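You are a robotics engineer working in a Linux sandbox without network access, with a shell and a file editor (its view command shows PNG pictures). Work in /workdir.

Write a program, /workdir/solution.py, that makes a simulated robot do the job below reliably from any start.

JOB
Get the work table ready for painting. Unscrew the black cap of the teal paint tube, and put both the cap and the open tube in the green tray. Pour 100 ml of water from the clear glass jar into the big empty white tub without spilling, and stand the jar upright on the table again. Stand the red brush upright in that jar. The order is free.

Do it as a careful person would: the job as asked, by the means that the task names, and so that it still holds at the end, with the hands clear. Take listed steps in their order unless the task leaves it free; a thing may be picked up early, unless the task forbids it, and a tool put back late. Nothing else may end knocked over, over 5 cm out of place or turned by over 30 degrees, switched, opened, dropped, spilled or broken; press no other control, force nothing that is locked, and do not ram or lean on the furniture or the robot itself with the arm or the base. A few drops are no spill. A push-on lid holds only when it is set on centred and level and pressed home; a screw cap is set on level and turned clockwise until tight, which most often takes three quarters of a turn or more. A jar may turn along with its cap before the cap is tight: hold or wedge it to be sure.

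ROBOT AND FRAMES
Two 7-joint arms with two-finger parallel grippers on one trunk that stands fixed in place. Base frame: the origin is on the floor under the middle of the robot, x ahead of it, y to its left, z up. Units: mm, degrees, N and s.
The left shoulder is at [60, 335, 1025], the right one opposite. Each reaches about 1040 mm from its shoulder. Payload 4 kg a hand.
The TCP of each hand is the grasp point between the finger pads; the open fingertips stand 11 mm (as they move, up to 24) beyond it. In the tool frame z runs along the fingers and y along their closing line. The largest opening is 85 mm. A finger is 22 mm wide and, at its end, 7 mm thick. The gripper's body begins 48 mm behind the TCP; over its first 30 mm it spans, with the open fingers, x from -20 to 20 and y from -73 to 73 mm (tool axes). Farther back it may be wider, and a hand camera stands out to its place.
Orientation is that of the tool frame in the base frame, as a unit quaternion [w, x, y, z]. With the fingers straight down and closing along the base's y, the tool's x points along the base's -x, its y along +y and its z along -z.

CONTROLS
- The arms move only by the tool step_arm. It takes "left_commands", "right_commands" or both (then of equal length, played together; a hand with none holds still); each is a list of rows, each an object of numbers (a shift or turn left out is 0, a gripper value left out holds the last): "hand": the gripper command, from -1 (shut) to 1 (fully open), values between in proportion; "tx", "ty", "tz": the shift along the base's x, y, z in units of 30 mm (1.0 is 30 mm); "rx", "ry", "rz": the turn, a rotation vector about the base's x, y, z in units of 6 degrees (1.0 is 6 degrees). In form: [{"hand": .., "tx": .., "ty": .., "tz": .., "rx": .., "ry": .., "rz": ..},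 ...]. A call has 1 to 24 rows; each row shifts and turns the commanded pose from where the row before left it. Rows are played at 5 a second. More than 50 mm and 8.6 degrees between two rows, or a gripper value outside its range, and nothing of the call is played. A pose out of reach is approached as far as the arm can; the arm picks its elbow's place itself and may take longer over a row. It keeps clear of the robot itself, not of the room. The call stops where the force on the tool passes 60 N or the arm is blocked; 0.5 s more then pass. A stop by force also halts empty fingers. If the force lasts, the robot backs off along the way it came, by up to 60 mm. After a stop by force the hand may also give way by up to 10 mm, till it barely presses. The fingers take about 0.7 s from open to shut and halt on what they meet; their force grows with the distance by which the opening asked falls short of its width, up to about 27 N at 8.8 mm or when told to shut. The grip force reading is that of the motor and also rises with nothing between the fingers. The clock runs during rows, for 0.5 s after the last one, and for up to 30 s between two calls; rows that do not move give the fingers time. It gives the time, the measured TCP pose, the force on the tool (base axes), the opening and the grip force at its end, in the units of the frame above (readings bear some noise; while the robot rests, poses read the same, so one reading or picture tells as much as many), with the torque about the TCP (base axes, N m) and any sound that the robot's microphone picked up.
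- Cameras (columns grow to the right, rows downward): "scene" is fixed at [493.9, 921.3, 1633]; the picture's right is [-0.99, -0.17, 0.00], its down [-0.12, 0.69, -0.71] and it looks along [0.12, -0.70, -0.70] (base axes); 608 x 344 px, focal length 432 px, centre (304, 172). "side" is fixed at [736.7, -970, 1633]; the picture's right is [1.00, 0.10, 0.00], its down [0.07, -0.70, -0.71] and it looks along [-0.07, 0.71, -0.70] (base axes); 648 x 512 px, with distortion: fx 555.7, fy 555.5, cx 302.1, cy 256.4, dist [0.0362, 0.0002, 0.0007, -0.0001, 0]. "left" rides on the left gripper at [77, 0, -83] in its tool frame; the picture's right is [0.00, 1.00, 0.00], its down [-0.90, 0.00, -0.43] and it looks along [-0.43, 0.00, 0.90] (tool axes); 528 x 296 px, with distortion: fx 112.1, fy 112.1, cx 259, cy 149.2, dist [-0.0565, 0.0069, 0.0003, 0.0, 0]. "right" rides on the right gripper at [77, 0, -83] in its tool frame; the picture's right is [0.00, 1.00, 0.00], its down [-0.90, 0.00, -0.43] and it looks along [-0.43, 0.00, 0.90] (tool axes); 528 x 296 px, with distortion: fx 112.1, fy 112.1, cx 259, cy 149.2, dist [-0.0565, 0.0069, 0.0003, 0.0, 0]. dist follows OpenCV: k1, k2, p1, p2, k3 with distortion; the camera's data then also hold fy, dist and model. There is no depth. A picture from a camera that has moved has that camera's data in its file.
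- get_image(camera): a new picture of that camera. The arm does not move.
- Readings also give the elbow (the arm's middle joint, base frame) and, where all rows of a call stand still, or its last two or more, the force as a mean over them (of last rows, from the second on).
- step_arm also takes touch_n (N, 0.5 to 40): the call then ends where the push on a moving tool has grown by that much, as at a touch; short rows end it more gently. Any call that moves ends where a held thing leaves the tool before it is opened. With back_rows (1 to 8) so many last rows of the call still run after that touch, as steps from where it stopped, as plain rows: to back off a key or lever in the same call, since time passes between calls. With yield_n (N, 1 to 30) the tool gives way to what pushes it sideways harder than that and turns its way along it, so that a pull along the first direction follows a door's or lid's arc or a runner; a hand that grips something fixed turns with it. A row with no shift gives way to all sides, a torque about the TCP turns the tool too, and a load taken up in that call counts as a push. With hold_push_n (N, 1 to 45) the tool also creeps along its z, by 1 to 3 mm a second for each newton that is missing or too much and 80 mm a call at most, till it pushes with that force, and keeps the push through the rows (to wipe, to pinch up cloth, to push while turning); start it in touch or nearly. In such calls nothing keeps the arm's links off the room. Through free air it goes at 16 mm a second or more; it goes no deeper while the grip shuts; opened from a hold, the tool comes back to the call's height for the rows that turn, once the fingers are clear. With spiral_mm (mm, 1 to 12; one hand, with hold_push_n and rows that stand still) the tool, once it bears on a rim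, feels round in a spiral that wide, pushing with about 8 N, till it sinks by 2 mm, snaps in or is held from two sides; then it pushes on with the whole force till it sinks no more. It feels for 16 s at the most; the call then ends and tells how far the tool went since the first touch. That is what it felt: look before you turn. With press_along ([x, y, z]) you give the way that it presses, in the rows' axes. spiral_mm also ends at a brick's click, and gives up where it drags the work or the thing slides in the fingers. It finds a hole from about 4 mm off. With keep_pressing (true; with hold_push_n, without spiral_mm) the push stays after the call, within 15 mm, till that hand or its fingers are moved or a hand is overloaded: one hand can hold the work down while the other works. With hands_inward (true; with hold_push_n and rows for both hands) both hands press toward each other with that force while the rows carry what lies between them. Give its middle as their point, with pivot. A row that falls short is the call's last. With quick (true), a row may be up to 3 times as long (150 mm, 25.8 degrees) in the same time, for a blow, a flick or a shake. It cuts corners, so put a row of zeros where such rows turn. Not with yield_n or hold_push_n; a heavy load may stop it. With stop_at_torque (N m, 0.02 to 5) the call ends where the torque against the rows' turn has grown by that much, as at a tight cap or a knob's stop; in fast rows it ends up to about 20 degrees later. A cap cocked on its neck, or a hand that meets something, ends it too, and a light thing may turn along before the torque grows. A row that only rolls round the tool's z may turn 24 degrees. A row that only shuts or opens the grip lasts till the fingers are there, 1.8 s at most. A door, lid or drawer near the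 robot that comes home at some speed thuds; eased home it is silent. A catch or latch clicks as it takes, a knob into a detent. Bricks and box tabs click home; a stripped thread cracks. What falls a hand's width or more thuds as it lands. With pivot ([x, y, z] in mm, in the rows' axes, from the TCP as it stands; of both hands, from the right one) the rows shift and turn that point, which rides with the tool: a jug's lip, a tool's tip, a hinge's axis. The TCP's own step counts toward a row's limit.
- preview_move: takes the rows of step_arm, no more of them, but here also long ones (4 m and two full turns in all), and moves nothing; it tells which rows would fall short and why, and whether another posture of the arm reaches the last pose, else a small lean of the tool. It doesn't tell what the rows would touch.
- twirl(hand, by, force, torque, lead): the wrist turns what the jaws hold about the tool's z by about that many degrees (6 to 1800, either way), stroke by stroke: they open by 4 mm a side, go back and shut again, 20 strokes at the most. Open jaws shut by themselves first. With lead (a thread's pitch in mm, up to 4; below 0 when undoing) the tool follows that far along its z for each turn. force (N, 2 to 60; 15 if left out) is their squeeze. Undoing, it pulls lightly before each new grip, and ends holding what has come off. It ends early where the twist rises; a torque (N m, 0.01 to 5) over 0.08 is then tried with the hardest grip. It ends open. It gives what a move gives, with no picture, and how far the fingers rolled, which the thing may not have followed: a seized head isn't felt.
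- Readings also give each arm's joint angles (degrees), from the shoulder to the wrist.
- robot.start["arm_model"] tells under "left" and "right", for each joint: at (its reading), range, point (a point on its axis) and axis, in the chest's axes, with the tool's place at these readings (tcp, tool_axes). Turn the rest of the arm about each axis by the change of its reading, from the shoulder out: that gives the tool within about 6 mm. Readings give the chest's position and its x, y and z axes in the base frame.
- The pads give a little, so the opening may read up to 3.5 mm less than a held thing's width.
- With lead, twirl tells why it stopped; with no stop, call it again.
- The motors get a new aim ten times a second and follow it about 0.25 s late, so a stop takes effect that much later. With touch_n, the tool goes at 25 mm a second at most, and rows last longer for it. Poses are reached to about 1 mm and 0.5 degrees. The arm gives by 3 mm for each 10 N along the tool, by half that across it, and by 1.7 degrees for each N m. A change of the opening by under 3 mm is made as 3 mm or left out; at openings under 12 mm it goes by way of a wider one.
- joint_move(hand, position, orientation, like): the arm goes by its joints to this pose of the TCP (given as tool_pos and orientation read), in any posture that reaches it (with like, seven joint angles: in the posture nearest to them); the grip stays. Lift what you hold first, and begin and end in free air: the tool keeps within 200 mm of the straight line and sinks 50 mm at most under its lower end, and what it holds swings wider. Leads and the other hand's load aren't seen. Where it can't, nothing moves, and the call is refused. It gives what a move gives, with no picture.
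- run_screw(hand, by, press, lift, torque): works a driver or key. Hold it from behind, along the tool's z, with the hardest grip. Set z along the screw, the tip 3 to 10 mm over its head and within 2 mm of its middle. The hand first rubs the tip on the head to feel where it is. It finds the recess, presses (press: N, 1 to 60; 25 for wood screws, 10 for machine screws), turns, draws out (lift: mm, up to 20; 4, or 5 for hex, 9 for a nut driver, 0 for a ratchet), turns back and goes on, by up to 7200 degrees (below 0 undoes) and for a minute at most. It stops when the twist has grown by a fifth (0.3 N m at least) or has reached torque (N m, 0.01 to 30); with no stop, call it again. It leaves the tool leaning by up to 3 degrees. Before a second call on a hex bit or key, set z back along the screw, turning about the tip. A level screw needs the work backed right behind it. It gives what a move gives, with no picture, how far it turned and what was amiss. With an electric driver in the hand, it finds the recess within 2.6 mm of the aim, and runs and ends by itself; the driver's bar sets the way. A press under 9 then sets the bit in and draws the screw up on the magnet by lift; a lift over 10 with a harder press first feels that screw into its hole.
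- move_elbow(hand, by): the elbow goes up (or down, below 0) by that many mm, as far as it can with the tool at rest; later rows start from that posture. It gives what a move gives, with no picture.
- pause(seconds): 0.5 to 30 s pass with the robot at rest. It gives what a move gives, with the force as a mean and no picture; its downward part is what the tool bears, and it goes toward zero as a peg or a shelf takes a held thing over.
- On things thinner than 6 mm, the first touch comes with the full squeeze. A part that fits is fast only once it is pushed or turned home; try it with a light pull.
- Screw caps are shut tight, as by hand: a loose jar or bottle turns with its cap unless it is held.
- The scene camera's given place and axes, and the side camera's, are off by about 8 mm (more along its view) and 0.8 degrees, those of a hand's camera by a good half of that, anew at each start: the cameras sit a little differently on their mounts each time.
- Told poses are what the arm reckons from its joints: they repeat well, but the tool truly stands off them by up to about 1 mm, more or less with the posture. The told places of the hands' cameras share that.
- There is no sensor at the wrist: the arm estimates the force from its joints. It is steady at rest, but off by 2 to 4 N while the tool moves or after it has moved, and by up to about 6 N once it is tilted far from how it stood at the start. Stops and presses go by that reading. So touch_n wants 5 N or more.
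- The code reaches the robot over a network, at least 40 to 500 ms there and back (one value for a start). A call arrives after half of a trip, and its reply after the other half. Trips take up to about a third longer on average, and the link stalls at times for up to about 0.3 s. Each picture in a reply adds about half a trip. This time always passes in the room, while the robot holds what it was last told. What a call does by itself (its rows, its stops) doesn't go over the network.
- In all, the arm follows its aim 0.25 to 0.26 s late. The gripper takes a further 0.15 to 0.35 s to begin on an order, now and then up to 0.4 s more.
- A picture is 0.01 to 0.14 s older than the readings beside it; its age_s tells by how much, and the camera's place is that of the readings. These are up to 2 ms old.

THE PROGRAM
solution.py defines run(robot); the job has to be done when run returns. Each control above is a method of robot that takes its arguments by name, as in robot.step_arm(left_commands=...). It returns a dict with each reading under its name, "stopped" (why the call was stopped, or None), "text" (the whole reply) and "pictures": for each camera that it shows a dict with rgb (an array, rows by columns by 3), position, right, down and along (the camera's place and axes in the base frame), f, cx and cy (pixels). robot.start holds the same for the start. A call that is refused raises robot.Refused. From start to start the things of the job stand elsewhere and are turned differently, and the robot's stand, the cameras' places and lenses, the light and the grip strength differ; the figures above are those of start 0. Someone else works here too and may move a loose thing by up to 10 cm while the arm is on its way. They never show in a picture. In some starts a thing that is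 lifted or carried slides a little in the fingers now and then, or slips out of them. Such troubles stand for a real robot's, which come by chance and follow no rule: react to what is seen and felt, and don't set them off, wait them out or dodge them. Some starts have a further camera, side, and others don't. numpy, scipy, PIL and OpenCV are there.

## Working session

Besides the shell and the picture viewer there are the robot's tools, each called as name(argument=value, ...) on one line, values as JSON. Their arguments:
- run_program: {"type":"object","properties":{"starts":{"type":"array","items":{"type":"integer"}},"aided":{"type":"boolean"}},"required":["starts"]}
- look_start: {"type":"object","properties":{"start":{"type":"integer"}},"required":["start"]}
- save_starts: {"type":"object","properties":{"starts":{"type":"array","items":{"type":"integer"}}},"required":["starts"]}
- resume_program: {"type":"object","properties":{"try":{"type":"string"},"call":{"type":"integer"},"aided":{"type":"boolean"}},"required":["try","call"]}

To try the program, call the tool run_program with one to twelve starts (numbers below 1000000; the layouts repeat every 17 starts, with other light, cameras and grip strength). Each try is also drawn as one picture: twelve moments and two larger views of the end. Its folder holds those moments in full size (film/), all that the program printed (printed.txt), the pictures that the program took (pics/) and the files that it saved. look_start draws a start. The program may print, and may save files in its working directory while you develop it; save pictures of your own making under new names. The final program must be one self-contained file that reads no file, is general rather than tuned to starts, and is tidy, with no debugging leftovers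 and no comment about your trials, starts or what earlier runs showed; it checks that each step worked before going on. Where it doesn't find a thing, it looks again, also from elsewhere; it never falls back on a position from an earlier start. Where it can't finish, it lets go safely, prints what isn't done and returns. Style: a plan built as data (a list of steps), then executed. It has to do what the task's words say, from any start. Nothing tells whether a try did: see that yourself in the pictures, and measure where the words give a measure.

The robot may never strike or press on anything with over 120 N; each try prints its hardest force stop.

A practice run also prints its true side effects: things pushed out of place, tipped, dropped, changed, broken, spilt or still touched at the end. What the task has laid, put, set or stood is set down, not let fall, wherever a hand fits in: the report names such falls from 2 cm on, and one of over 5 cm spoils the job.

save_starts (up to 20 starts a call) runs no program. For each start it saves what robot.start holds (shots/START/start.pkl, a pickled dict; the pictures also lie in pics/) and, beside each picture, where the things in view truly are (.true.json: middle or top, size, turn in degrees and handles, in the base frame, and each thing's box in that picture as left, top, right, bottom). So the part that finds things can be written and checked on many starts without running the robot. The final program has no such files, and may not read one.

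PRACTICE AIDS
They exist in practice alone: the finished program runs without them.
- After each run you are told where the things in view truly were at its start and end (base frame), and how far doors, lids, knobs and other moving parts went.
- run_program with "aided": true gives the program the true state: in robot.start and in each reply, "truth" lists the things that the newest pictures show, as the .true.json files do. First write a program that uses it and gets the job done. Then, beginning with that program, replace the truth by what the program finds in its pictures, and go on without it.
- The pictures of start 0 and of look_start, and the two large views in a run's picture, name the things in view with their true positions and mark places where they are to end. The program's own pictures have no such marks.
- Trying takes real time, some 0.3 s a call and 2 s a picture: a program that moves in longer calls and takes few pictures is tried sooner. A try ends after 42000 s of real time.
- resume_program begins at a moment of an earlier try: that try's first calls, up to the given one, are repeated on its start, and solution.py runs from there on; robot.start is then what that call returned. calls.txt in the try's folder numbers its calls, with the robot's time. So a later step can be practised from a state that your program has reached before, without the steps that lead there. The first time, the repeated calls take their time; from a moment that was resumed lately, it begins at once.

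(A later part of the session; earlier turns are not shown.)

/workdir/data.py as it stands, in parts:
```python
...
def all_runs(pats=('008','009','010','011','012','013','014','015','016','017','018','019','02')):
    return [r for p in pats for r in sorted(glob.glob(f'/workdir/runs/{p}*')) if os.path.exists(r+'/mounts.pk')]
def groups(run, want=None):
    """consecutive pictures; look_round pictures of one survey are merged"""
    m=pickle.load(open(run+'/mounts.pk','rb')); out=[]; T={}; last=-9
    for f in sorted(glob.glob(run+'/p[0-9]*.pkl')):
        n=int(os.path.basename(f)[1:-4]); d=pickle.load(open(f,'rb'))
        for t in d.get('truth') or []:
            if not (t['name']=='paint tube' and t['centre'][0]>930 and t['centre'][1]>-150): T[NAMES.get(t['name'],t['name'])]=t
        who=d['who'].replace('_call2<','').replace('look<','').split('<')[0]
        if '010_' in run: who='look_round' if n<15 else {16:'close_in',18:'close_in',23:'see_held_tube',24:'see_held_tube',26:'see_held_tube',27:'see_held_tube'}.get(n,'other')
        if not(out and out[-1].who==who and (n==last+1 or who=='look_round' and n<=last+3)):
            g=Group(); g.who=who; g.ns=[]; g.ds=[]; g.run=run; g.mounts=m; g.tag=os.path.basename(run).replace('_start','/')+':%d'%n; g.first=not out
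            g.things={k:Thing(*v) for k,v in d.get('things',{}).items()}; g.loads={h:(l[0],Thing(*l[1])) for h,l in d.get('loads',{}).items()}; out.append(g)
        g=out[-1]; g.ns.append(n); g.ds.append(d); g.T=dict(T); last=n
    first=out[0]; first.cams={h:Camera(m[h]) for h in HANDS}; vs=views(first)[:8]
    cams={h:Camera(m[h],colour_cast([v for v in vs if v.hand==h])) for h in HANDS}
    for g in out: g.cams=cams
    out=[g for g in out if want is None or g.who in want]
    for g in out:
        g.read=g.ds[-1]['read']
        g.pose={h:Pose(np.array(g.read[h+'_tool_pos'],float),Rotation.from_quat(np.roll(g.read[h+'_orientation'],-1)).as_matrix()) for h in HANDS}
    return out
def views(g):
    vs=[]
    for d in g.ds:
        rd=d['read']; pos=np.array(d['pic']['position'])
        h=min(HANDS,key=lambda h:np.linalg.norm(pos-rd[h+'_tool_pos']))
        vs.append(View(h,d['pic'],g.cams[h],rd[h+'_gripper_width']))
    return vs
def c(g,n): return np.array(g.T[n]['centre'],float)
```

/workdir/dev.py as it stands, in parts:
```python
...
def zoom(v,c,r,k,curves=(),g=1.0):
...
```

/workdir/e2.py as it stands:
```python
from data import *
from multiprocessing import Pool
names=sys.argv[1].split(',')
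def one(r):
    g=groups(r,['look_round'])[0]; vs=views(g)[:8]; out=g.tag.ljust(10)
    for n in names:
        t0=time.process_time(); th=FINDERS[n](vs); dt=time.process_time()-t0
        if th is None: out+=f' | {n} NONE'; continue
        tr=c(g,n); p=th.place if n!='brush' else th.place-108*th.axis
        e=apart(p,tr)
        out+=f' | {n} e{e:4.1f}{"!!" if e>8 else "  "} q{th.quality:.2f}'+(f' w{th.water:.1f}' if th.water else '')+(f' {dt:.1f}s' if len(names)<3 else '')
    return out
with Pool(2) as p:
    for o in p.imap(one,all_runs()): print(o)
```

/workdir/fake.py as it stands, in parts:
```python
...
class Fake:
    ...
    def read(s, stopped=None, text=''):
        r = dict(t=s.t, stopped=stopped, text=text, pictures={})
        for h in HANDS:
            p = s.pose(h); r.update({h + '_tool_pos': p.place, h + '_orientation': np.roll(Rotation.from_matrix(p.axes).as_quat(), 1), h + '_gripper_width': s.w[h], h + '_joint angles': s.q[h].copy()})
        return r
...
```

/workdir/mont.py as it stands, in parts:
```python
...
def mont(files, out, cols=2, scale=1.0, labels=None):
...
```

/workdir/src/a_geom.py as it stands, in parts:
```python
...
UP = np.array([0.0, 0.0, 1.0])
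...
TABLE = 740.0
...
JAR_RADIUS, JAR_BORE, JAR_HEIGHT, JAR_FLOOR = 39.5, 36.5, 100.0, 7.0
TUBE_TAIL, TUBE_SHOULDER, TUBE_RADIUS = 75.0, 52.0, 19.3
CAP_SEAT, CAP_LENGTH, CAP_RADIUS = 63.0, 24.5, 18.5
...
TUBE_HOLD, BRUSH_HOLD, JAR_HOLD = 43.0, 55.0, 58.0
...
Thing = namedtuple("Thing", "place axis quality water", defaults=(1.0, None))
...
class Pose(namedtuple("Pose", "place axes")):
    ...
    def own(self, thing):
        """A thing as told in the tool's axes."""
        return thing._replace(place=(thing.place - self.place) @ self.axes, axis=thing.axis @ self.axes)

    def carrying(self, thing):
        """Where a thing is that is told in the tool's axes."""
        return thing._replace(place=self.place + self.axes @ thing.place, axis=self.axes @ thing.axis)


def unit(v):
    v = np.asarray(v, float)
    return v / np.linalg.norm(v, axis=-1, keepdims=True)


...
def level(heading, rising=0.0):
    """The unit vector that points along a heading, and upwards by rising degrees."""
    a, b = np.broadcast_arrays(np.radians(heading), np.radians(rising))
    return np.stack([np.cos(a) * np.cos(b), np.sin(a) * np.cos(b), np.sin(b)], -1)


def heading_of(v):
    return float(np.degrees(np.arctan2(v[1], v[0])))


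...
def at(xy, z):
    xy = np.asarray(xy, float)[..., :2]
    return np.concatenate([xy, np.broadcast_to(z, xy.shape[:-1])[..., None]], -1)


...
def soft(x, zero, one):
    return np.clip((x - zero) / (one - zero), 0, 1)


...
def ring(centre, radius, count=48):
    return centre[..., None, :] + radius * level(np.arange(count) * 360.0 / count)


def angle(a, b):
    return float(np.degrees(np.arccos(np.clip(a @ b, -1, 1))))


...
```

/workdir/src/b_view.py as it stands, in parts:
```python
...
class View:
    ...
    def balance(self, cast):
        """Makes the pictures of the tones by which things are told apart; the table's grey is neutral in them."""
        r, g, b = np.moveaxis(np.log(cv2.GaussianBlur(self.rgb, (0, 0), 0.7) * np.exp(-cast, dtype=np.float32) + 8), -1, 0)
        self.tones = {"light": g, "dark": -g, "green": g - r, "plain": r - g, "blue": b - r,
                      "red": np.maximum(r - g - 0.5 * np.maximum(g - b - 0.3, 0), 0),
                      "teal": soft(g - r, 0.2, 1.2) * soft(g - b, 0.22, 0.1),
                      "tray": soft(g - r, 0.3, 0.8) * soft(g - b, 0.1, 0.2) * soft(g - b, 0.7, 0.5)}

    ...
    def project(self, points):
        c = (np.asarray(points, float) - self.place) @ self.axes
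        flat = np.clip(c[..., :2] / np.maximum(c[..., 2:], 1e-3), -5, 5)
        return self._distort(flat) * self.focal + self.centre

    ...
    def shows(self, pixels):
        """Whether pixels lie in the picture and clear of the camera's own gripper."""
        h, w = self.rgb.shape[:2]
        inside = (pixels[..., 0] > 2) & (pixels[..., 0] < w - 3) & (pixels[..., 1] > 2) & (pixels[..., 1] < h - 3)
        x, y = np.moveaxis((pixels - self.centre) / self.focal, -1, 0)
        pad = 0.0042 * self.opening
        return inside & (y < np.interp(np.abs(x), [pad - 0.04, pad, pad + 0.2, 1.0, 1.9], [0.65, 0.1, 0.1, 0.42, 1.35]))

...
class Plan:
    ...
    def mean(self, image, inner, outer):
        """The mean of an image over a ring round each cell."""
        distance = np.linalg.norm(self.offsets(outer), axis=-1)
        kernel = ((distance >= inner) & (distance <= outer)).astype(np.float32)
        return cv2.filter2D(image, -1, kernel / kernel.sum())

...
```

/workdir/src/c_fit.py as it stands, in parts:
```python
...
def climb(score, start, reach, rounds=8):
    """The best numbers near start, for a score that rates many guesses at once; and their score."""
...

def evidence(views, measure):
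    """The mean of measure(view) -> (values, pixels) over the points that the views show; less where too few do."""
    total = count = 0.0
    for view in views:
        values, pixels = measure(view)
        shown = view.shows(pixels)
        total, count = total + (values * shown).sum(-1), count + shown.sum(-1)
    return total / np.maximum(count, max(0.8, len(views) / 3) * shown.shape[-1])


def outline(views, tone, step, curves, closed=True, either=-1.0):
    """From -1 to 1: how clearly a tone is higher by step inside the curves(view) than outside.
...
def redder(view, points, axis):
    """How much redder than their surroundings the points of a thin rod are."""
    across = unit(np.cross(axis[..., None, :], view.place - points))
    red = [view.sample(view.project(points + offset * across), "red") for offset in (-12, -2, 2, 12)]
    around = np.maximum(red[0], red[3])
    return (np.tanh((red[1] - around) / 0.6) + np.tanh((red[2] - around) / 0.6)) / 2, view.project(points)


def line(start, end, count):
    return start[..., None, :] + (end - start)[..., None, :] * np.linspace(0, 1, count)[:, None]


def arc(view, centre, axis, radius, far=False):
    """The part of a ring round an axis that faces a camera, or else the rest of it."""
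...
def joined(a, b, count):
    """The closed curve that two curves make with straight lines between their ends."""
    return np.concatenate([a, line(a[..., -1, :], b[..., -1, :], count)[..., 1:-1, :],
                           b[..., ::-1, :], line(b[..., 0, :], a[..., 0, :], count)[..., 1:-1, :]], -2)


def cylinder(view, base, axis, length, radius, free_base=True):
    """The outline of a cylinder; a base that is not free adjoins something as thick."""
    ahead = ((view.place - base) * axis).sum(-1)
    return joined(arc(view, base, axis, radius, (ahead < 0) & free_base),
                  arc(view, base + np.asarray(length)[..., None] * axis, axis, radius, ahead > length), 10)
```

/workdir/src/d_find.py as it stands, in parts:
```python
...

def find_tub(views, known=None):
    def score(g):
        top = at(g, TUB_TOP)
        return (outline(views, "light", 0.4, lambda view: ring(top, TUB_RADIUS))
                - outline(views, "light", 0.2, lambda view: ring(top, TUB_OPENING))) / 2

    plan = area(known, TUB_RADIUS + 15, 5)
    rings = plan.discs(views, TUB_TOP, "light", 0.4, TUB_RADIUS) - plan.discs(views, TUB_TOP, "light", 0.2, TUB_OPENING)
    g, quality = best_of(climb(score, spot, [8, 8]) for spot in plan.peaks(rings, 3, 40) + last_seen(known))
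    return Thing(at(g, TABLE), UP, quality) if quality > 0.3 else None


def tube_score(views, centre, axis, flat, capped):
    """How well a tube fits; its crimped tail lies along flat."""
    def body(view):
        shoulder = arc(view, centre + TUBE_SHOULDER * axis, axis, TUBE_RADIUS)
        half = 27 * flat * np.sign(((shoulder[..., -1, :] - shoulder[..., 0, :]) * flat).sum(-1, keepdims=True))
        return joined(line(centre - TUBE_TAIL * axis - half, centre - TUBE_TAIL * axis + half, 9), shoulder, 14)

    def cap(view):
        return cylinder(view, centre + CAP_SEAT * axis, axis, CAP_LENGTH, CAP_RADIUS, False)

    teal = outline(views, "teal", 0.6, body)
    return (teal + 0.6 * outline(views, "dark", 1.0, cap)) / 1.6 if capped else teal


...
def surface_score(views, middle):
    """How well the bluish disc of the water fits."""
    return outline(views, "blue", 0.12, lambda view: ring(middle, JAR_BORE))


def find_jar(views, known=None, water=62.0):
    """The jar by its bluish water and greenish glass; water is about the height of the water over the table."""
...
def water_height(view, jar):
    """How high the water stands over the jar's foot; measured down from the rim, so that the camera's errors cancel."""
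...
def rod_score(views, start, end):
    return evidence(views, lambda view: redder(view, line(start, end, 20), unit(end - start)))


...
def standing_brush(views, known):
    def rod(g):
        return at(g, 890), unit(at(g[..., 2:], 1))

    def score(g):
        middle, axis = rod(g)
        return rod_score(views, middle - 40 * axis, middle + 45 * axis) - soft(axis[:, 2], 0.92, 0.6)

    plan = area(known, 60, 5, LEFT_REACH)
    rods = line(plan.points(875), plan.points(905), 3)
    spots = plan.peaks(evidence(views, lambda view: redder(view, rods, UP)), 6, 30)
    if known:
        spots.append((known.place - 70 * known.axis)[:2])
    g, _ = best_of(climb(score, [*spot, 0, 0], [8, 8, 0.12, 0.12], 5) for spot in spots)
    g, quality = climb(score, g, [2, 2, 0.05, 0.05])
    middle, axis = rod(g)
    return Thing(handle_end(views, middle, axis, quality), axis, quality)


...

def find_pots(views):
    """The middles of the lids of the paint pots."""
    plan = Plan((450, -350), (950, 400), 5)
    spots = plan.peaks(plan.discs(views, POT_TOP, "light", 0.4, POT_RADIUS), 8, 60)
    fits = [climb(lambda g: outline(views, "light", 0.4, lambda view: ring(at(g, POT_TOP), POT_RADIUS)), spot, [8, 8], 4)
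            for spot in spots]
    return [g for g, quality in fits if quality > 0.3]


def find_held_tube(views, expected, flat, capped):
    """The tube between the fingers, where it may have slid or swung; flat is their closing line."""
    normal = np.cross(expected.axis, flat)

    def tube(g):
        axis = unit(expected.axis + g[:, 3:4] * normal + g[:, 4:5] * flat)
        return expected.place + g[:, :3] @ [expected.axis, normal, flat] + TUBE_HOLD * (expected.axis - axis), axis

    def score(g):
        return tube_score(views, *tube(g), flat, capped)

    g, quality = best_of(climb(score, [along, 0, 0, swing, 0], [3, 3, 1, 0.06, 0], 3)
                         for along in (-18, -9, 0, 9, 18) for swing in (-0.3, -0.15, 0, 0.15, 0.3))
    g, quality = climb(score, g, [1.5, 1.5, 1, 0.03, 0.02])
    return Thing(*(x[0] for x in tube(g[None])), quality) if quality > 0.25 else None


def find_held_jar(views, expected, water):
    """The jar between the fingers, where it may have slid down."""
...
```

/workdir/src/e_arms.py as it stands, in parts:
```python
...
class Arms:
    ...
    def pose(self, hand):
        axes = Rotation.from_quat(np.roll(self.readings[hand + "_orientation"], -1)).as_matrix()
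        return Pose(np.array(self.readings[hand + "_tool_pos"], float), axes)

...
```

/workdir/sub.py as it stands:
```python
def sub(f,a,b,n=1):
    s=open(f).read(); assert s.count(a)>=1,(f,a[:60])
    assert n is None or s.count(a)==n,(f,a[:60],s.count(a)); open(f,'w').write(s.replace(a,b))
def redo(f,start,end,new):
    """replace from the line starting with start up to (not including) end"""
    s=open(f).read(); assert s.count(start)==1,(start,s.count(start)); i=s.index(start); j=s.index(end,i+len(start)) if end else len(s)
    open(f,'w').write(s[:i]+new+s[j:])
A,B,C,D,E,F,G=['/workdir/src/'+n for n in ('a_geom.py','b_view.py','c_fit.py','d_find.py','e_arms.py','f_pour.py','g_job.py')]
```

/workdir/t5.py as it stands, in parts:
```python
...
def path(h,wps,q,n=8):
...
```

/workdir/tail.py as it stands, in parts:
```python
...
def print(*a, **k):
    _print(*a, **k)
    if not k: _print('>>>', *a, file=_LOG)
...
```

View /workdir/v/a.png

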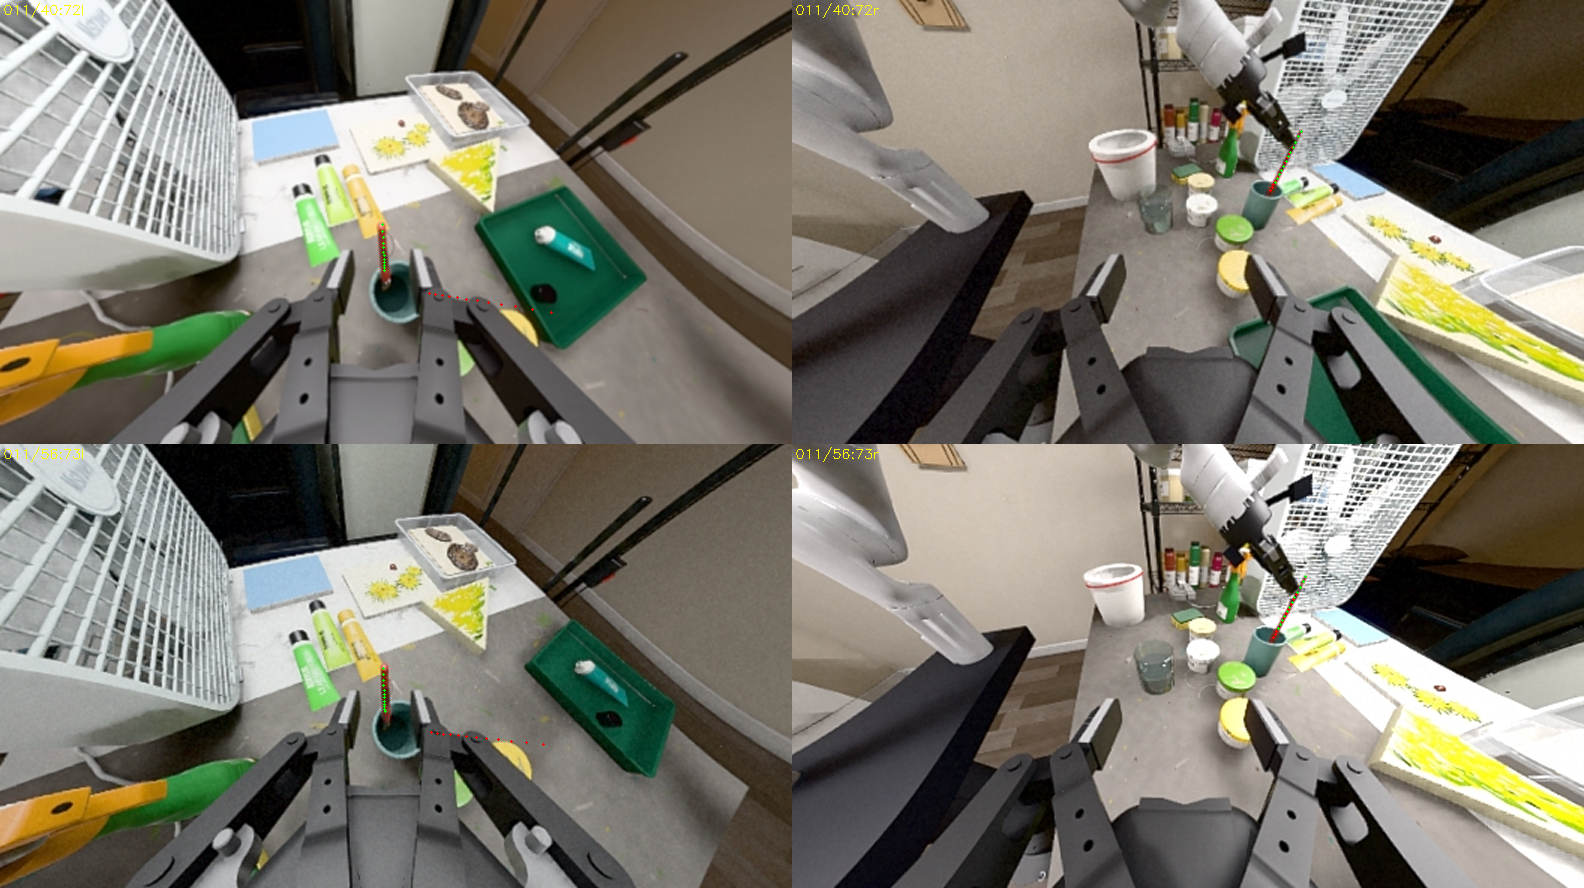

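```bash
cd /workdir && python3 - <<'EOF'
from sub import *
sub(C,'def evidence(views, measure):','def evidence(views, measure, needed=0.8):')
sub(C,'max(0.8, len(views) / 3)','max(needed, len(views) / 3)')
sub(D,'''redder(view, line(start, end, 20), unit(end - start)))''','''redder(view, line(start, end, 20), unit(end - start)), 0.8 * min(len(views), 2))''')
sub(D,'''evidence(views, lambda view: redder(view, rods, UP)), 6, 30)''','''evidence(views, lambda view: redder(view, rods, UP), 1.6), 6, 30)''')
sub(B,'''"light": g, "dark": -g,''','''"light": g, "dark": -g, "white": g + 0.7 * soft(g, 5.25, 5.56),
                     ''')
s=open(D).read(); i=s.index('def find_tub('); j=s.index('def tube_score'); s=s[:i]+s[i:j].replace('"light"','"white"')+s[j:]
i=s.index('def find_pots('); j=s.index('def find_held_tube'); s=s[:i]+s[i:j].replace('"light"','"white"')+s[j:]
open(D,'w').write(s)
EOF
OMP_NUM_THREADS=1 python3 e10.py brush 011; OMP_NUM_THREADS=1 python3 e10.py tub 011 | cut -c1-32 | paste - - - - ;  OMP_NUM_THREADS=1 python3 e2.py tub,brush | cut -c1-75 | paste - - 
cat > e14.py <<'EOF'
from data import *
from multiprocessing import Pool
def one(r):
    gs=groups(r); out=gs[0].tag.ljust(9); i=[k for k,g in enumerate(gs) if g.who=='gauge']
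    if not i: return None
    i=i[0]; jar=find_jar(views(gs[0])[:8]); out+='surv %.1f'%jar.water
    for g in gs[i-2:i]:
        vs=views(g); jar=find_jar(vs,jar,jar.water); out+=' | %.1f -> %.1f'%(jar.water,water_height(vs[0],jar))
    w=water_height(vs[0],jar)
    held=gs[i].pose['right'].own(jar)
    for g in gs[i:i+3]:
        e=g.pose['right'].carrying(held); th=find_held_jar(views(g)[-1:],e,w); true=c(g,'jar')-50*UP
        out+=' | %s '%g.who[:4]+('none' if th is None else 'slid %4.1f err %s q%.2f'%((e.place-true)[2],np.round(th.place-true).astype(int),th.quality))
    return out
with Pool(2) as p:
    for o in p.imap(one,all_runs(('009','011'))):
        if o: print(o)
EOF
OMP_NUM_THREADS=1 python3 e14.py
```

```text
011/40:72  close_in  1.5 q0.69  0.1s da 0.9 dz 1.2 | moved  1.7 q0.69   1.3 q0.69   1.2 q0.69 
011/48:91  close_in  2.7 q0.76  0.1s da 0.4 dz 0.3 | moved  2.5 q0.76   2.5 q0.76   2.6 q0.76 
011/49:99  close_in  4.7 q0.63  0.1s da 1.0 dz-3.8 | moved  4.7 q0.63   4.8 q0.63   4.7 q0.63 
011/52:72  close_in  2.1 q0.62  0.1s da 0.8 dz 5.3 | moved  2.1 q0.62   2.1 q0.62   2.2 q0.62 
011/53:98  close_in  0.9 q0.62  0.1s da 1.1 dz 2.1 | moved  1.1 q0.62   1.1 q0.62   1.2 q0.62 
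011/54:73  close_in  3.2 q0.60  0.1s da 3.3 dz-0.3 | moved  3.1 q0.60   3.5 q0.60   3.4 q0.60 
011/55:145 close_in  0.6 q0.69  0.1s da 1.0 dz 0.1 | moved  0.5 q0.69   0.5 q0.69   0.5 q0.69 
011/56:73  close_in  0.3 q0.71  0.1s da 0.7 dz 2.2 | moved  0.6 q0.71   0.4 q0.71   0.4 q0.71 
011/58:99  close_in  2.5 q0.72  0.1s da 1.0 dz 0.2 | moved  2.3 q0.72   2.3 q0.72   2.1 q0.72 
011/59:73  close_in  1.5 q0.59  0.1s da 1.0 dz 0.1 | moved  1.3 q0.59   1.4 q0.59   1.6 q0.59 
011/60:72  close_in  2.8 q0.65  0.1s da 1.4 dz 3.0 | moved  2.9 q0.65   2.6 q0.65   2.8 q0.65 
011/61:72  close_in  1.2 q0.68  0.1s da 1.1 dz-3.8 | moved  1.1 q0.68   1.0 q0.69   1.0 q0.68 
011/40:63  pour      1.3 q0.84  	011/48:82  pour      6.5 q0.88  	011/49:90  pour      4.3 q0.81  	011/52:63  pour      1.9 q0.85  
011/53:89  pour      1.8 q0.99  	011/54:64  pour      6.1 q0.88  	011/55:89  pour      2.2 q0.80  	011/55:96  pour      3.0 q0.80  
011/56:64  pour      3.7 q0.86  	011/58:90  pour      2.3 q0.82  	011/59:64  pour      2.4 q0.84  	011/60:63  pour      1.5 q0.94  
011/61:63  pour      1.4 q0.62  			
008/34:2   | tub e 2.2   q0.87 0.2s | brush e 1.3   q0.52 0.4s	008/36:2   | tub e 1.0   q0.79 0.2s | brush e 4.0   q0.68 0.5s
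008/39:2   | tub e 2.9   q0.80 0.2s | brush e 1.6   q0.68 0.5s	009/40:2   | tub e 2.5   q0.88 0.2s | brush e 1.3   q0.65 0.5s
009/41:2   | tub e 3.1   q0.85 0.2s | brush e 0.5   q0.62 0.5s	009/42:2   | tub e 5.2   q0.87 0.2s | brush e 3.1   q0.63 0.5s
009/43:2   | tub e 0.5   q0.72 0.2s | brush e 5.2   q0.52 0.5s	009/44:2   | tub e 2.5   q0.81 0.2s | brush e 0.8   q0.56 0.5s
009/45:2   | tub e 2.3   q0.87 0.2s | brush e 2.2   q0.69 0.5s	009/46:2   | tub e 4.7   q0.86 0.2s | brush e 2.3   q0.67 0.5s
009/47:2   | tub e 1.0   q0.86 0.2s | brush e 0.0   q0.70 0.5s	010/40:4   | tub e 2.5   q0.87 0.2s | brush e 1.7   q0.66 0.5s
010/48:4   | tub e 0.8   q0.90 0.2s | brush e 0.8   q0.71 0.5s	010/49:4   | tub e 1.6   q0.82 0.2s | brush e 1.7   q0.63 0.5s
010/50:4   | tub e 5.4   q0.88 0.2s | brush e 4.8   q0.58 0.5s	010/51:4   | tub e 7.0   q0.85 0.2s | brush e 2.1   q0.50 0.5s
010/52:4   | tub e 2.5   q0.84 0.2s | brush e 0.9   q0.55 0.5s	010/53:4   | tub e 2.7   q0.79 0.2s | brush e 3.2   q0.62 0.5s
010/54:4   | tub e 3.8   q0.82 0.2s | brush e 2.0   q0.57 0.5s	010/55:4   | tub e 2.6   q0.79 0.2s | brush e 1.9   q0.64 0.4s
010/56:4   | tub e 4.1   q0.85 0.2s | brush e 2.3   q0.71 0.5s	010/57:4   | tub e 3.4   q0.82 0.2s | brush e 2.6   q0.63 0.5s
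010/58:4   | tub e 1.0   q0.87 0.2s | brush e 1.8   q0.64 0.5s	011/40:4   | tub e 2.7   q0.87 0.2s | brush e 2.2   q0.66 0.5s
011/48:4   | tub e 1.0   q0.89 0.2s | brush e 0.6   q0.71 0.5s	011/49:4   | tub e 1.0   q0.82 0.2s | brush e 1.7   q0.64 0.5s
011/52:4   | tub e 3.6   q0.84 0.2s | brush e 1.8   q0.54 0.5s	011/53:4   | tub e 1.4   q0.80 0.2s | brush e 3.2   q0.61 0.5s
011/54:4   | tub e 3.7   q0.82 0.2s | brush e 2.2   q0.57 0.5s	011/55:4   | tub e 2.3   q0.80 0.2s | brush e 1.8   q0.64 0.5s
011/56:4   | tub e 4.2   q0.85 0.2s | brush e 2.2   q0.72 0.5s	011/58:4   | tub e 1.7   q0.89 0.2s | brush e 1.6   q0.63 0.5s
011/59:4   | tub e 1.2   q0.76 0.2s | brush e 0.3   q0.56 0.5s	011/60:4   | tub e 2.0   q0.82 0.2s | brush e 1.1   q0.55 0.5s
011/61:4   | tub e 0.7   q0.58 0.2s | brush e 2.4   q0.61 0.5s	
009/40:2 surv 62.0 | 62.0 -> 65.8 | 62.0 -> 65.4 | gaug slid  0.0 err [-1  0 -3] q0.51 | pour slid 44.1 err [ 2  2 22] q0.53 | pour slid 44.6 err [1 5 3] q0.39
009/41:2 surv 62.0 | 62.0 -> 67.4 | 62.3 -> 67.9 | gaug slid  0.0 err [-1 -3 -2] q0.43 | pour slid -1.1 err [1 2 0] q0.56 | gaug slid  3.4 err [-1 -4 -2] q0.41
009/42:2 surv 62.0 | 62.0 -> 64.9 | 61.5 -> 66.1 | gaug slid  0.0 err [ 0  3 -4] q0.47 | pour slid  0.4 err [1 4 2] q0.69 | gaug slid  0.1 err [ 1  5 -6] q0.50
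009/43:2 surv 62.0 | 62.0 -> 64.6 | 62.0 -> 65.7 | gaug slid  0.0 err [-1  6 -5] q0.55 | pour slid -2.6 err [ 0 -1  1] q0.75 | gaug slid  0.4 err [-1  4 -3] q0.39
011/40:4 surv 62.0 | 62.0 -> 64.2 | 62.0 -> 66.2 | gaug slid  0.0 err [ 0  0 -2] q0.52 | pour slid  0.8 err [-1  0 -2] q0.68 | gaug slid  0.0 err [ 1  5 -6] q0.45
011/48:4 surv 62.0 | 62.0 -> 67.6 | 62.0 -> 68.7 | gaug slid  0.0 err [ 1  0 -7] q0.57 | pour slid 10.6 err [-1 -3 -5] q0.53 | gaug slid  9.9 err [ 0 -2 -6] q0.55
011/49:4 surv 62.0 | 61.7 -> 61.1 | 61.1 -> 63.8 | gaug slid  0.0 err [ 1  0 -3] q0.50 | pour slid  1.5 err [ 1 -2 -1] q0.57 | gaug slid  1.2 err [-1 -4  0] q0.39
011/52:4 surv 62.0 | 62.0 -> 63.7 | 62.0 -> 66.0 | gaug slid  0.0 err [ 2  1 -3] q0.50 | pour slid -0.0 err [ 0 -1 -1] q0.66 | gaug slid  0.2 err [ 1  1 -2] q0.46
011/53:4 surv 62.0 | 62.0 -> 66.7 | 62.0 -> 65.9 | gaug slid  0.0 err [ 1  2 -5] q0.59 | pour slid  0.0 err [ 0  2 -4] q0.53 | gaug slid -0.2 err [ 1  2 -5] q0.57
011/54:4 surv 62.0 | 62.0 -> 65.9 | 62.0 -> 64.4 | gaug slid  0.0 err [-1  3 -2] q0.48 | pour slid 10.1 err [-2 -1  2] q0.74 | gaug slid 12.7 err [-2  1  0] q0.57
011/55:4 surv 62.0 | 62.0 -> 67.9 | 62.4 -> 64.7 | gaug slid  0.0 err [ 1  2 -3] q0.64 | pour slid  0.3 err [ 0 -1  0] q0.76 | gaug slid -0.1 err [ 0 -1 -2] q0.56
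011/56:4 surv 62.0 | 62.0 -> 64.5 | 61.8 -> 64.7 | gaug slid  0.0 err [ 2  1 -3] q0.52 | pour slid  1.8 err [ 1  1 -4] q0.64 | gaug slid  3.4 err [ 2  1 -3] q0.54
011/58:4 surv 62.0 | 62.0 -> 66.2 | 61.4 -> 63.8 | gaug slid  0.0 err [ 1  2 -3] q0.49 | pour slid  0.3 err [ 4  1 -1] q0.68 | gaug slid  0.0 err [ 1  2 -3] q0.46
011/59:4 surv 62.0 | 62.0 -> 65.1 | 61.0 -> 67.3 | gaug slid  0.0 err [ 1  3 -6] q0.51 | pour slid  0.1 err [ 0 -2 -2] q0.68 | gaug slid  0.1 err [ 1  2 -6] q0.48
011/60:4 surv 62.0 | 62.0 -> 63.0 | 62.0 -> 66.4 | gaug slid  0.0 err [ 0  2 -3] q0.52 | pour slid -0.2 err [ 0  0 -2] q0.56 | gaug slid  1.9 err [ 0  2 -3] q0.62
011/61:4 surv 62.0 | 62.0 -> 63.2 | 61.6 -> 64.1 | gaug slid  0.0 err [ 1 -2 -1] q0.49 | pour slid  0.5 err [ 0 -2  0] q0.66 | gaug slid  0.0 err [ 1 -1 -2] q0.51
```

```bash
cd /workdir && cat > e15.py <<'EOF'
from data import *
from multiprocessing import Pool
from scipy.optimize import minimize
def rimscore(vs,feet,half=45,R=JAR_BORE,w=(1,1)):
    cv=lambda v: feet[:,None]+R*level(heading_of(v.place-feet[0])+np.linspace(-half,half,40))+JAR_HEIGHT*UP
    return w[0]*outline(vs,"light",0.3,cv,closed=False)-w[1]*outline(vs,"green",0.3,cv,closed=False)
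def polish(f,x0,s):
    x0=np.array(x0,float); r=minimize(lambda x:-f(x[None])[0],x0,method='Nelder-Mead',options=dict(initial_simplex=np.vstack([x0,x0+s*np.eye(len(x0))]),xatol=0.03,fatol=1e-5)); return r.x
def disc(vs,p,R,step=0.25):
    f=lambda g: outline(vs,"blue",step,lambda v: ring(g,R,128))
    return polish(f,climb(f,p,[3,3,3],5)[0],1.5)
def one(r):
    gs=groups(r); i=[k for k,g in enumerate(gs) if g.who=='gauge']
    if not i: return None
    i=i[0]; p=at(c(gs[i-1],'jar'),TABLE+63); a,b,h=views(gs[i-2]),views(gs[i-1]),views(gs[i]); out=[]
    sh=np.arange(-10,10,0.1)
    for vs in (a,b,a+b,h):
        for R in (36.5,37.5):
            d=disc(vs,p,R); feet=at(d,TABLE)+np.outer(sh,UP)
            out.append(d[2]-TABLE-sh[rimscore(vs,feet).argmax()])
        feet=at(p,TABLE)+np.outer(sh,UP)
        out.append(63+sh[outline(vs,"blue",0.25,lambda v: ring(feet+63*UP,36.5,128)).argmax()]-sh[rimscore(vs,feet).argmax()])
    return gs[0].tag,out
with Pool(2) as p:
    R=[o for o in p.imap(one,all_runs(('009','011'))) if o]
np.set_printoptions(precision=1)
print('far(36.5,37.5,true xy) near two hand')
for t,o in R: print(t.ljust(9),np.array(o))
X=np.array([o for t,o in R]); print('mean     ',X.mean(0)); print('std      ',X.std(0).round(2))
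EOF
OMP_NUM_THREADS=1 python3 e15.py
```

```text
far(36.5,37.5,true xy) near two hand
009/40:2  [67.2 61.8 64.4 66.  62.6 65.3 67.2 65.8 63.8 64.3 67.3 62.6]
009/41:2  [66.8 67.4 67.9 67.4 68.2 67.2 67.4 67.8 67.4 68.3 72.2 72.6]
009/42:2  [64.7 65.  64.8 66.1 66.6 65.9 65.7 66.  65.7 67.4 69.3 61.3]
009/43:2  [64.6 63.8 63.6 65.7 65.8 65.3 65.4 65.6 65.1 71.  68.3 69.8]
011/40:4  [66.5 63.8 64.3 67.4 66.7 66.2 67.3 66.3 62.9 64.9 67.2 63. ]
011/48:4  [67.3 67.5 67.5 68.5 68.9 68.7 67.8 68.5 67.9 71.1 68.7 71.8]
011/49:4  [60.4 60.5 62.2 64.1 64.2 63.7 63.6 63.5 63.4 68.8 65.1 68.8]
011/52:4  [62.3 63.6 63.6 65.8 66.2 66.2 64.7 65.4 64.2 67.5 67.6 64.3]
011/53:4  [66.2 67.2 65.3 65.9 66.2 66.3 66.1 66.6 66.3 70.5 68.2 65.7]
011/54:4  [64.4 65.1 65.1 63.6 63.6 64.7 63.8 63.8 64.8 59.8 62.6 64.8]
011/55:4  [67.8 67.5 68.4 64.6 65.  66.4 65.6 66.  67.1 71.6 68.9 66.1]
011/56:4  [64.4 64.8 64.3 65.3 65.3 65.  65.1 65.3 65.1 66.8 69.8 63.5]
011/58:4  [67.3 65.5 67.2 66.1 64.  65.8 66.2 66.3 66.  71.3 61.9 67.9]
011/59:4  [63.4 64.  64.3 66.2 67.5 66.5 65.6 65.7 64.6 71.1 68.4 66.8]
011/60:4  [62.7 63.2 62.6 66.3 66.8 65.6 64.1 65.  64.6 65.6 67.8 61.4]
011/61:4  [62.2 62.7 63.8 64.4 64.6 64.2 62.9 64.5 63.9 70.6 68.2 70.9]
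mean      [64.9 64.6 65.  65.8 65.7 65.8 65.5 65.8 65.2 68.2 67.6 66.3]
std       [2.2 2.  1.8 1.2 1.7 1.1 1.4 1.2 1.4 3.2 2.5 3.5]
```

```bash
cd /workdir && python3 - <<'EOF'
from sub import *
redo(D,'def find_held_jar(','def find_held_brush','''def find_held_jar(views, expected, water):
    """The jar between the fingers, where it may have slid down."""
    feet = expected.place - np.outer(np.arange(-6, JAR_HOLD + 8), UP)
    scores = surface_score(views, feet + water * UP)
    return Thing(feet[scores.argmax()], UP, scores.max()) if scores.max() > 0.1 else None


''')
EOF
OMP_NUM_THREADS=1 python3 e14.py | cut -d'|' -f1,4-| cut -c1-9,20-; cat > e16.py <<'EOF'
from data import *
from multiprocessing import Pool
def one(r):
    out=[]; held=None
    for g in groups(r,['see_held_tube']):
        if 'right' not in g.loads: continue
        pose=g.pose['right']; capped='left' not in g.loads; vs=views(g)
        if held is None or not capped and False: held=g.loads['right'][1]
        e=pose.carrying(held); th=find_held_tube(vs,e,pose.axes[:,1],capped); t=c(g,'tube')
        if capped: ax=unit(c(g,'cap')-t); tip=c(g,'cap')
        else: ax=level(heading_of(e.axis),90-g.T['tube']['tilt']); tip=t+75*ax
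        o='%s exp %4.1f/%4.1f '%('C' if capped else 'O',np.linalg.norm(e.place+75*e.axis-tip),angle(e.axis,ax))
        if th is None: o+='NONE'.ljust(30)
        else: o+=('-> %s %4.1f q%.2f'%(np.round((th.place+75*th.axis-tip)@np.array([ax,pose.axes[:,1],np.cross(ax,pose.axes[:,1])]).T).astype(int),angle(th.axis,ax),th.quality)).ljust(30); held=pose.own(th)
        out.append(o)
    return os.path.basename(r)[2:].replace('_start','/')+' '+'|'.join(out)
with Pool(2) as p:
    for o in p.imap(one,all_runs(('009','010','011'))): print(o)
EOF
OMP_NUM_THREADS=1 python3 e16.py
```

```text
009/40:2 | gaug slid  0.0 err [-2  0 -2] q0.41 | pour slid 44.1 err [-1  2 24] q0.51 | pour slid 44.6 err [-1  2  1] q0.37
009/41:2 | gaug slid  0.0 err [-1 -1 -3] q0.29 | pour slid -1.1 err [ 0 -1  0] q0.51 | gaug slid  3.4 err [ 0 -2 -4] q0.37
009/42:2 | gaug slid  0.0 err [ 1  2 -3] q0.40 | pour slid  0.4 err [ 2  1 -2] q0.67 | gaug slid  0.1 err [ 1  1 -4] q0.43
009/43:2 | gaug slid  0.0 err [-1  3 -2] q0.30 | pour slid -2.6 err [-1  1  2] q0.74 | gaug slid  0.4 err [-2  3 -2] q0.37
011/40:4 | gaug slid  0.0 err [-2  2 -4] q0.38 | pour slid  0.8 err [-2  2 -3] q0.54 | gaug slid  0.0 err [-2  2 -5] q0.29
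011/48:4 | gaug slid  0.0 err [ 0  0 -6] q0.49 | pour slid 10.6 err [-1 -1 -6] q0.40 | gaug slid  9.9 err [-1  0 -7] q0.38
011/49:4 | gaug slid  0.0 err [ 1 -3 -1] q0.28 | pour slid  1.5 err [ 1 -3  0] q0.49 | gaug slid  1.2 err [ 2 -4  0] q0.25
011/52:4 | gaug slid  0.0 err [ 1  1 -3] q0.47 | pour slid -0.0 err [ 2  1 -3] q0.55 | gaug slid  0.2 err [ 1  2 -3] q0.41
011/53:4 | gaug slid  0.0 err [-2  2 -1] q0.45 | pour slid  0.0 err [-2  2 -2] q0.42 | gaug slid -0.2 err [-2  2 -2] q0.42
011/54:4 | gaug slid  0.0 err [-1  2 -2] q0.47 | pour slid 10.1 err [-2  1  1] q0.67 | gaug slid 12.7 err [-1  1  0] q0.57
011/55:4 | gaug slid  0.0 err [ 1 -1 -2] q0.49 | pour slid  0.3 err [ 1 -2  0] q0.71 | gaug slid -0.1 err [ 0 -2 -1] q0.54
011/56:4 | gaug slid  0.0 err [ 1  0 -2] q0.45 | pour slid  1.8 err [ 1  2 -4] q0.62 | gaug slid  3.4 err [ 1  1 -3] q0.47
011/58:4 | gaug slid  0.0 err [ 0  1 -2] q0.37 | pour slid  0.3 err [1 2 0] q0.51 | gaug slid  0.0 err [-1  2 -2] q0.34
011/59:4 | gaug slid  0.0 err [ 0  1 -5] q0.40 | pour slid  0.1 err [ 0  1 -4] q0.55 | gaug slid  0.1 err [ 0  1 -5] q0.41
011/60:4 | gaug slid  0.0 err [ 0  2 -4] q0.50 | pour slid -0.2 err [ 0  3 -4] q0.52 | gaug slid  1.9 err [ 0  2 -3] q0.61
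011/61:4 | gaug slid  0.0 err [ 1 -2 -1] q0.48 | pour slid  0.5 err [ 1 -1 -1] q0.60 | gaug slid  0.0 err [ 1 -1 -2] q0.50
9/40 C exp  2.3/ 1.2 -> [-1  0  2]  2.0 q0.52      |C exp  1.9/ 2.2 -> [-1  0  1]  2.7 q0.52      
9/41 C exp  2.0/ 0.9 -> [-2 -1  2]  0.2 q0.64      |C exp  3.4/ 0.2 -> [-3 -2  2]  0.9 q0.63      |O exp  3.4/ 0.8 -> [-31  -1 -17] 14.4 q0.72   
9/42 C exp  0.9/ 0.6 -> [0 0 3]  1.7 q0.51         |C exp  2.7/ 1.9 -> [1 0 3]  3.5 q0.51         |O exp  6.4/ 0.6 -> [ 3  2 -2]  3.6 q0.26      
9/43 C exp  1.0/ 0.6 -> [0 0 0]  0.9 q0.59         |C exp  1.1/ 0.5 -> [ 2  1 -1]  6.1 q0.58      |O exp  3.9/ 1.1 -> [-17   0  -6]  9.3 q0.26   
9/44 C exp  2.2/ 1.2 -> [-1  1  2]  2.1 q0.56      |C exp  2.6/ 2.2 -> [-2  0  2]  3.5 q0.57      |O exp  1.7/ 0.4 -> [-26   1 -18] 15.6 q0.56   
9/45 C exp  2.4/ 1.6 -> [ 1 -1 -1]  1.7 q0.65      |C exp  1.4/ 1.8 -> [ 2 -1 -2]  4.0 q0.55      |O exp  3.4/ 3.8 -> [ 2 -2 -1]  1.8 q0.55      
9/46 C exp  1.2/ 0.4 -> [0 0 0]  2.9 q0.66         |C exp  1.0/ 2.7 -> [1 1 0]  1.7 q0.59         |O exp  2.2/ 1.6 -> [ 3 -1 -3]  2.5 q0.66      
9/47 
0/40 C exp  1.1/ 1.0 -> [0 0 2]  4.8 q0.36         |C exp  3.0/ 4.4 -> [0 0 1]  3.1 q0.39         
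0/48 C exp  0.8/ 0.9 -> [-2  0  3]  1.8 q0.41      |C exp  3.4/ 1.8 -> [-2 -1  2]  1.4 q0.45      
0/49 C exp  1.4/ 1.7 -> [-2  0  2]  1.2 q0.40      |C exp  3.4/ 1.3 -> [-2  0  2]  2.7 q0.40      
0/50 C exp  2.0/ 1.1 -> [0 0 1]  1.2 q0.37         |C exp  1.5/ 1.2 -> [0 0 1]  1.4 q0.38         
0/51 C exp  0.9/ 2.3 -> [0 0 3]  2.0 q0.31         |C exp  2.8/ 1.9 -> [-1  0  2]  2.7 q0.33      
0/52 C exp  2.8/ 1.5 -> [0 0 1]  3.2 q0.38         |C exp  1.5/ 2.5 -> [1 1 0]  3.0 q0.39         
0/53 C exp  1.3/ 0.6 -> [ 0 -2  2]  1.4 q0.38      |C exp  2.9/ 1.8 -> [ 0 -1  2]  1.8 q0.41      
0/54 C exp  1.6/ 0.2 -> [ 1 -1  1]  0.4 q0.35      |C exp  1.8/ 0.4 -> [1 0 1]  1.2 q0.38         
0/55 C exp  2.1/ 1.1 -> [-1  0  3]  2.1 q0.43      |C exp  3.7/ 2.2 -> [-1  0  2]  2.4 q0.39      
0/56 C exp  1.1/ 0.1 -> [0 0 1]  1.3 q0.41         |C exp  1.5/ 0.9 -> [0 0 0]  2.5 q0.40         
0/57 C exp  1.6/ 0.6 -> [2 1 1]  5.1 q0.35         |C exp  1.9/ 5.0 -> [2 0 0]  4.4 q0.37         
0/58 C exp  2.2/ 0.8 -> [-2  0  2]  2.0 q0.41      |C exp  3.2/ 1.3 -> [-1 -1  2]  0.9 q0.44      
1/40 C exp  0.4/ 0.8 -> [0 0 2]  4.1 q0.35         |C exp  2.7/ 3.3 -> [0 0 1]  2.1 q0.38         |O exp  3.6/ 1.0 NONE                          
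1/48 C exp  0.5/ 1.4 -> [-2  0  3]  2.3 q0.43      |C exp  3.7/ 2.5 -> [-1  0  2]  2.7 q0.46      
1/49 C exp  1.7/ 0.6 -> [-3 -1  3]  1.5 q0.39      |C exp  4.4/ 0.8 -> [-3 -1  2]  0.8 q0.42      |O exp  3.5/ 1.4 NONE                          
1/52 C exp  1.6/ 0.1 -> [-1  0  2]  2.2 q0.36      |C exp  2.0/ 3.2 -> [0 1 0]  3.6 q0.37         |O exp  4.7/ 0.5 NONE                          
1/53 C exp  0.7/ 0.3 -> [ 1 -1  3]  3.1 q0.38      |C exp  3.1/ 2.3 -> [ 0 -2  3]  1.8 q0.40      |O exp  5.9/ 1.7 NONE                          
1/54 C exp  1.1/ 0.0 -> [1 0 1]  1.1 q0.38         |C exp  1.2/ 0.6 -> [ 1 -1  1]  0.3 q0.39      |O exp  2.5/ 0.4 NONE                          
1/55 C exp  1.7/ 0.2 -> [-1  0  3]  1.4 q0.41      |C exp  2.5/ 1.5 -> [-1 -1  0]  1.8 q0.40      |O exp  2.6/ 0.2 -> [-5  0 12]  6.4 q0.29      
1/56 C exp  1.2/ 0.7 -> [-1  0  1]  1.4 q0.40      |C exp  0.7/ 0.9 -> [0 0 0]  2.0 q0.40         |O exp  1.4/ 0.5 NONE                          
1/58 C exp  2.6/ 1.3 -> [-2  0  2]  2.1 q0.41      |C exp  2.3/ 2.3 -> [-1  1  1]  2.7 q0.43      |O exp  3.7/ 0.3 NONE                          
1/59 C exp  2.1/ 0.4 -> [-1 -1  1]  4.4 q0.36      |C exp  2.2/ 4.0 -> [ 0 -1  1]  1.4 q0.39      |O exp  2.1/ 0.6 NONE                          
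1/60 C exp  2.8/ 3.8 -> [0 0 3]  2.5 q0.37         |C exp  2.6/ 2.2 -> [ 0 -1  2]  2.5 q0.39      |O exp  3.9/ 2.0 NONE                          
1/61 C exp  0.8/ 0.5 -> [-2 -1  2]  0.8 q0.42      |C exp  4.0/ 1.4 -> [-1 -1  0]  1.8 q0.42      |O exp  1.3/ 1.7 -> [-7  2 14]  5.8 q0.27      
```

```bash
cd /workdir && cat > e11.py <<'EOF'
from data import *
ims=[];lab=[]
for r in sys.argv[1:]:
    r='/workdir/runs/'+r.replace('/','_start')
    for g in groups(r,['see_held_tube']):
        vs=views(g); pose=g.pose['right']; e=pose.carrying(g.loads['right'][1]); flat=pose.axes[:,1]
        for v in vs:
            sh=arc(v,e.place+TUBE_SHOULDER*e.axis,e.axis,TUBE_RADIUS); half=27*flat*np.sign((sh[-1]-sh[0])@flat)
            body=v.project(joined(line(e.place-TUBE_TAIL*e.axis-half,e.place-TUBE_TAIL*e.axis+half,9),sh,14))
            cap=v.project(cylinder(v,e.place+CAP_SEAT*e.axis,e.axis,np.array(CAP_LENGTH),CAP_RADIUS,False))
            ims.append(zoom(v,v.project(e.place+30*e.axis),62,2,[body[~v.shows(body)],body[v.shows(body)],cap[::2]],0.7)); lab.append(g.tag+v.hand[0])
mont(ims,'v/a.png',6,1,labels=lab)
EOF
python3 e11.py 011/40 011/56 011/59
```

```text
(no output)
```

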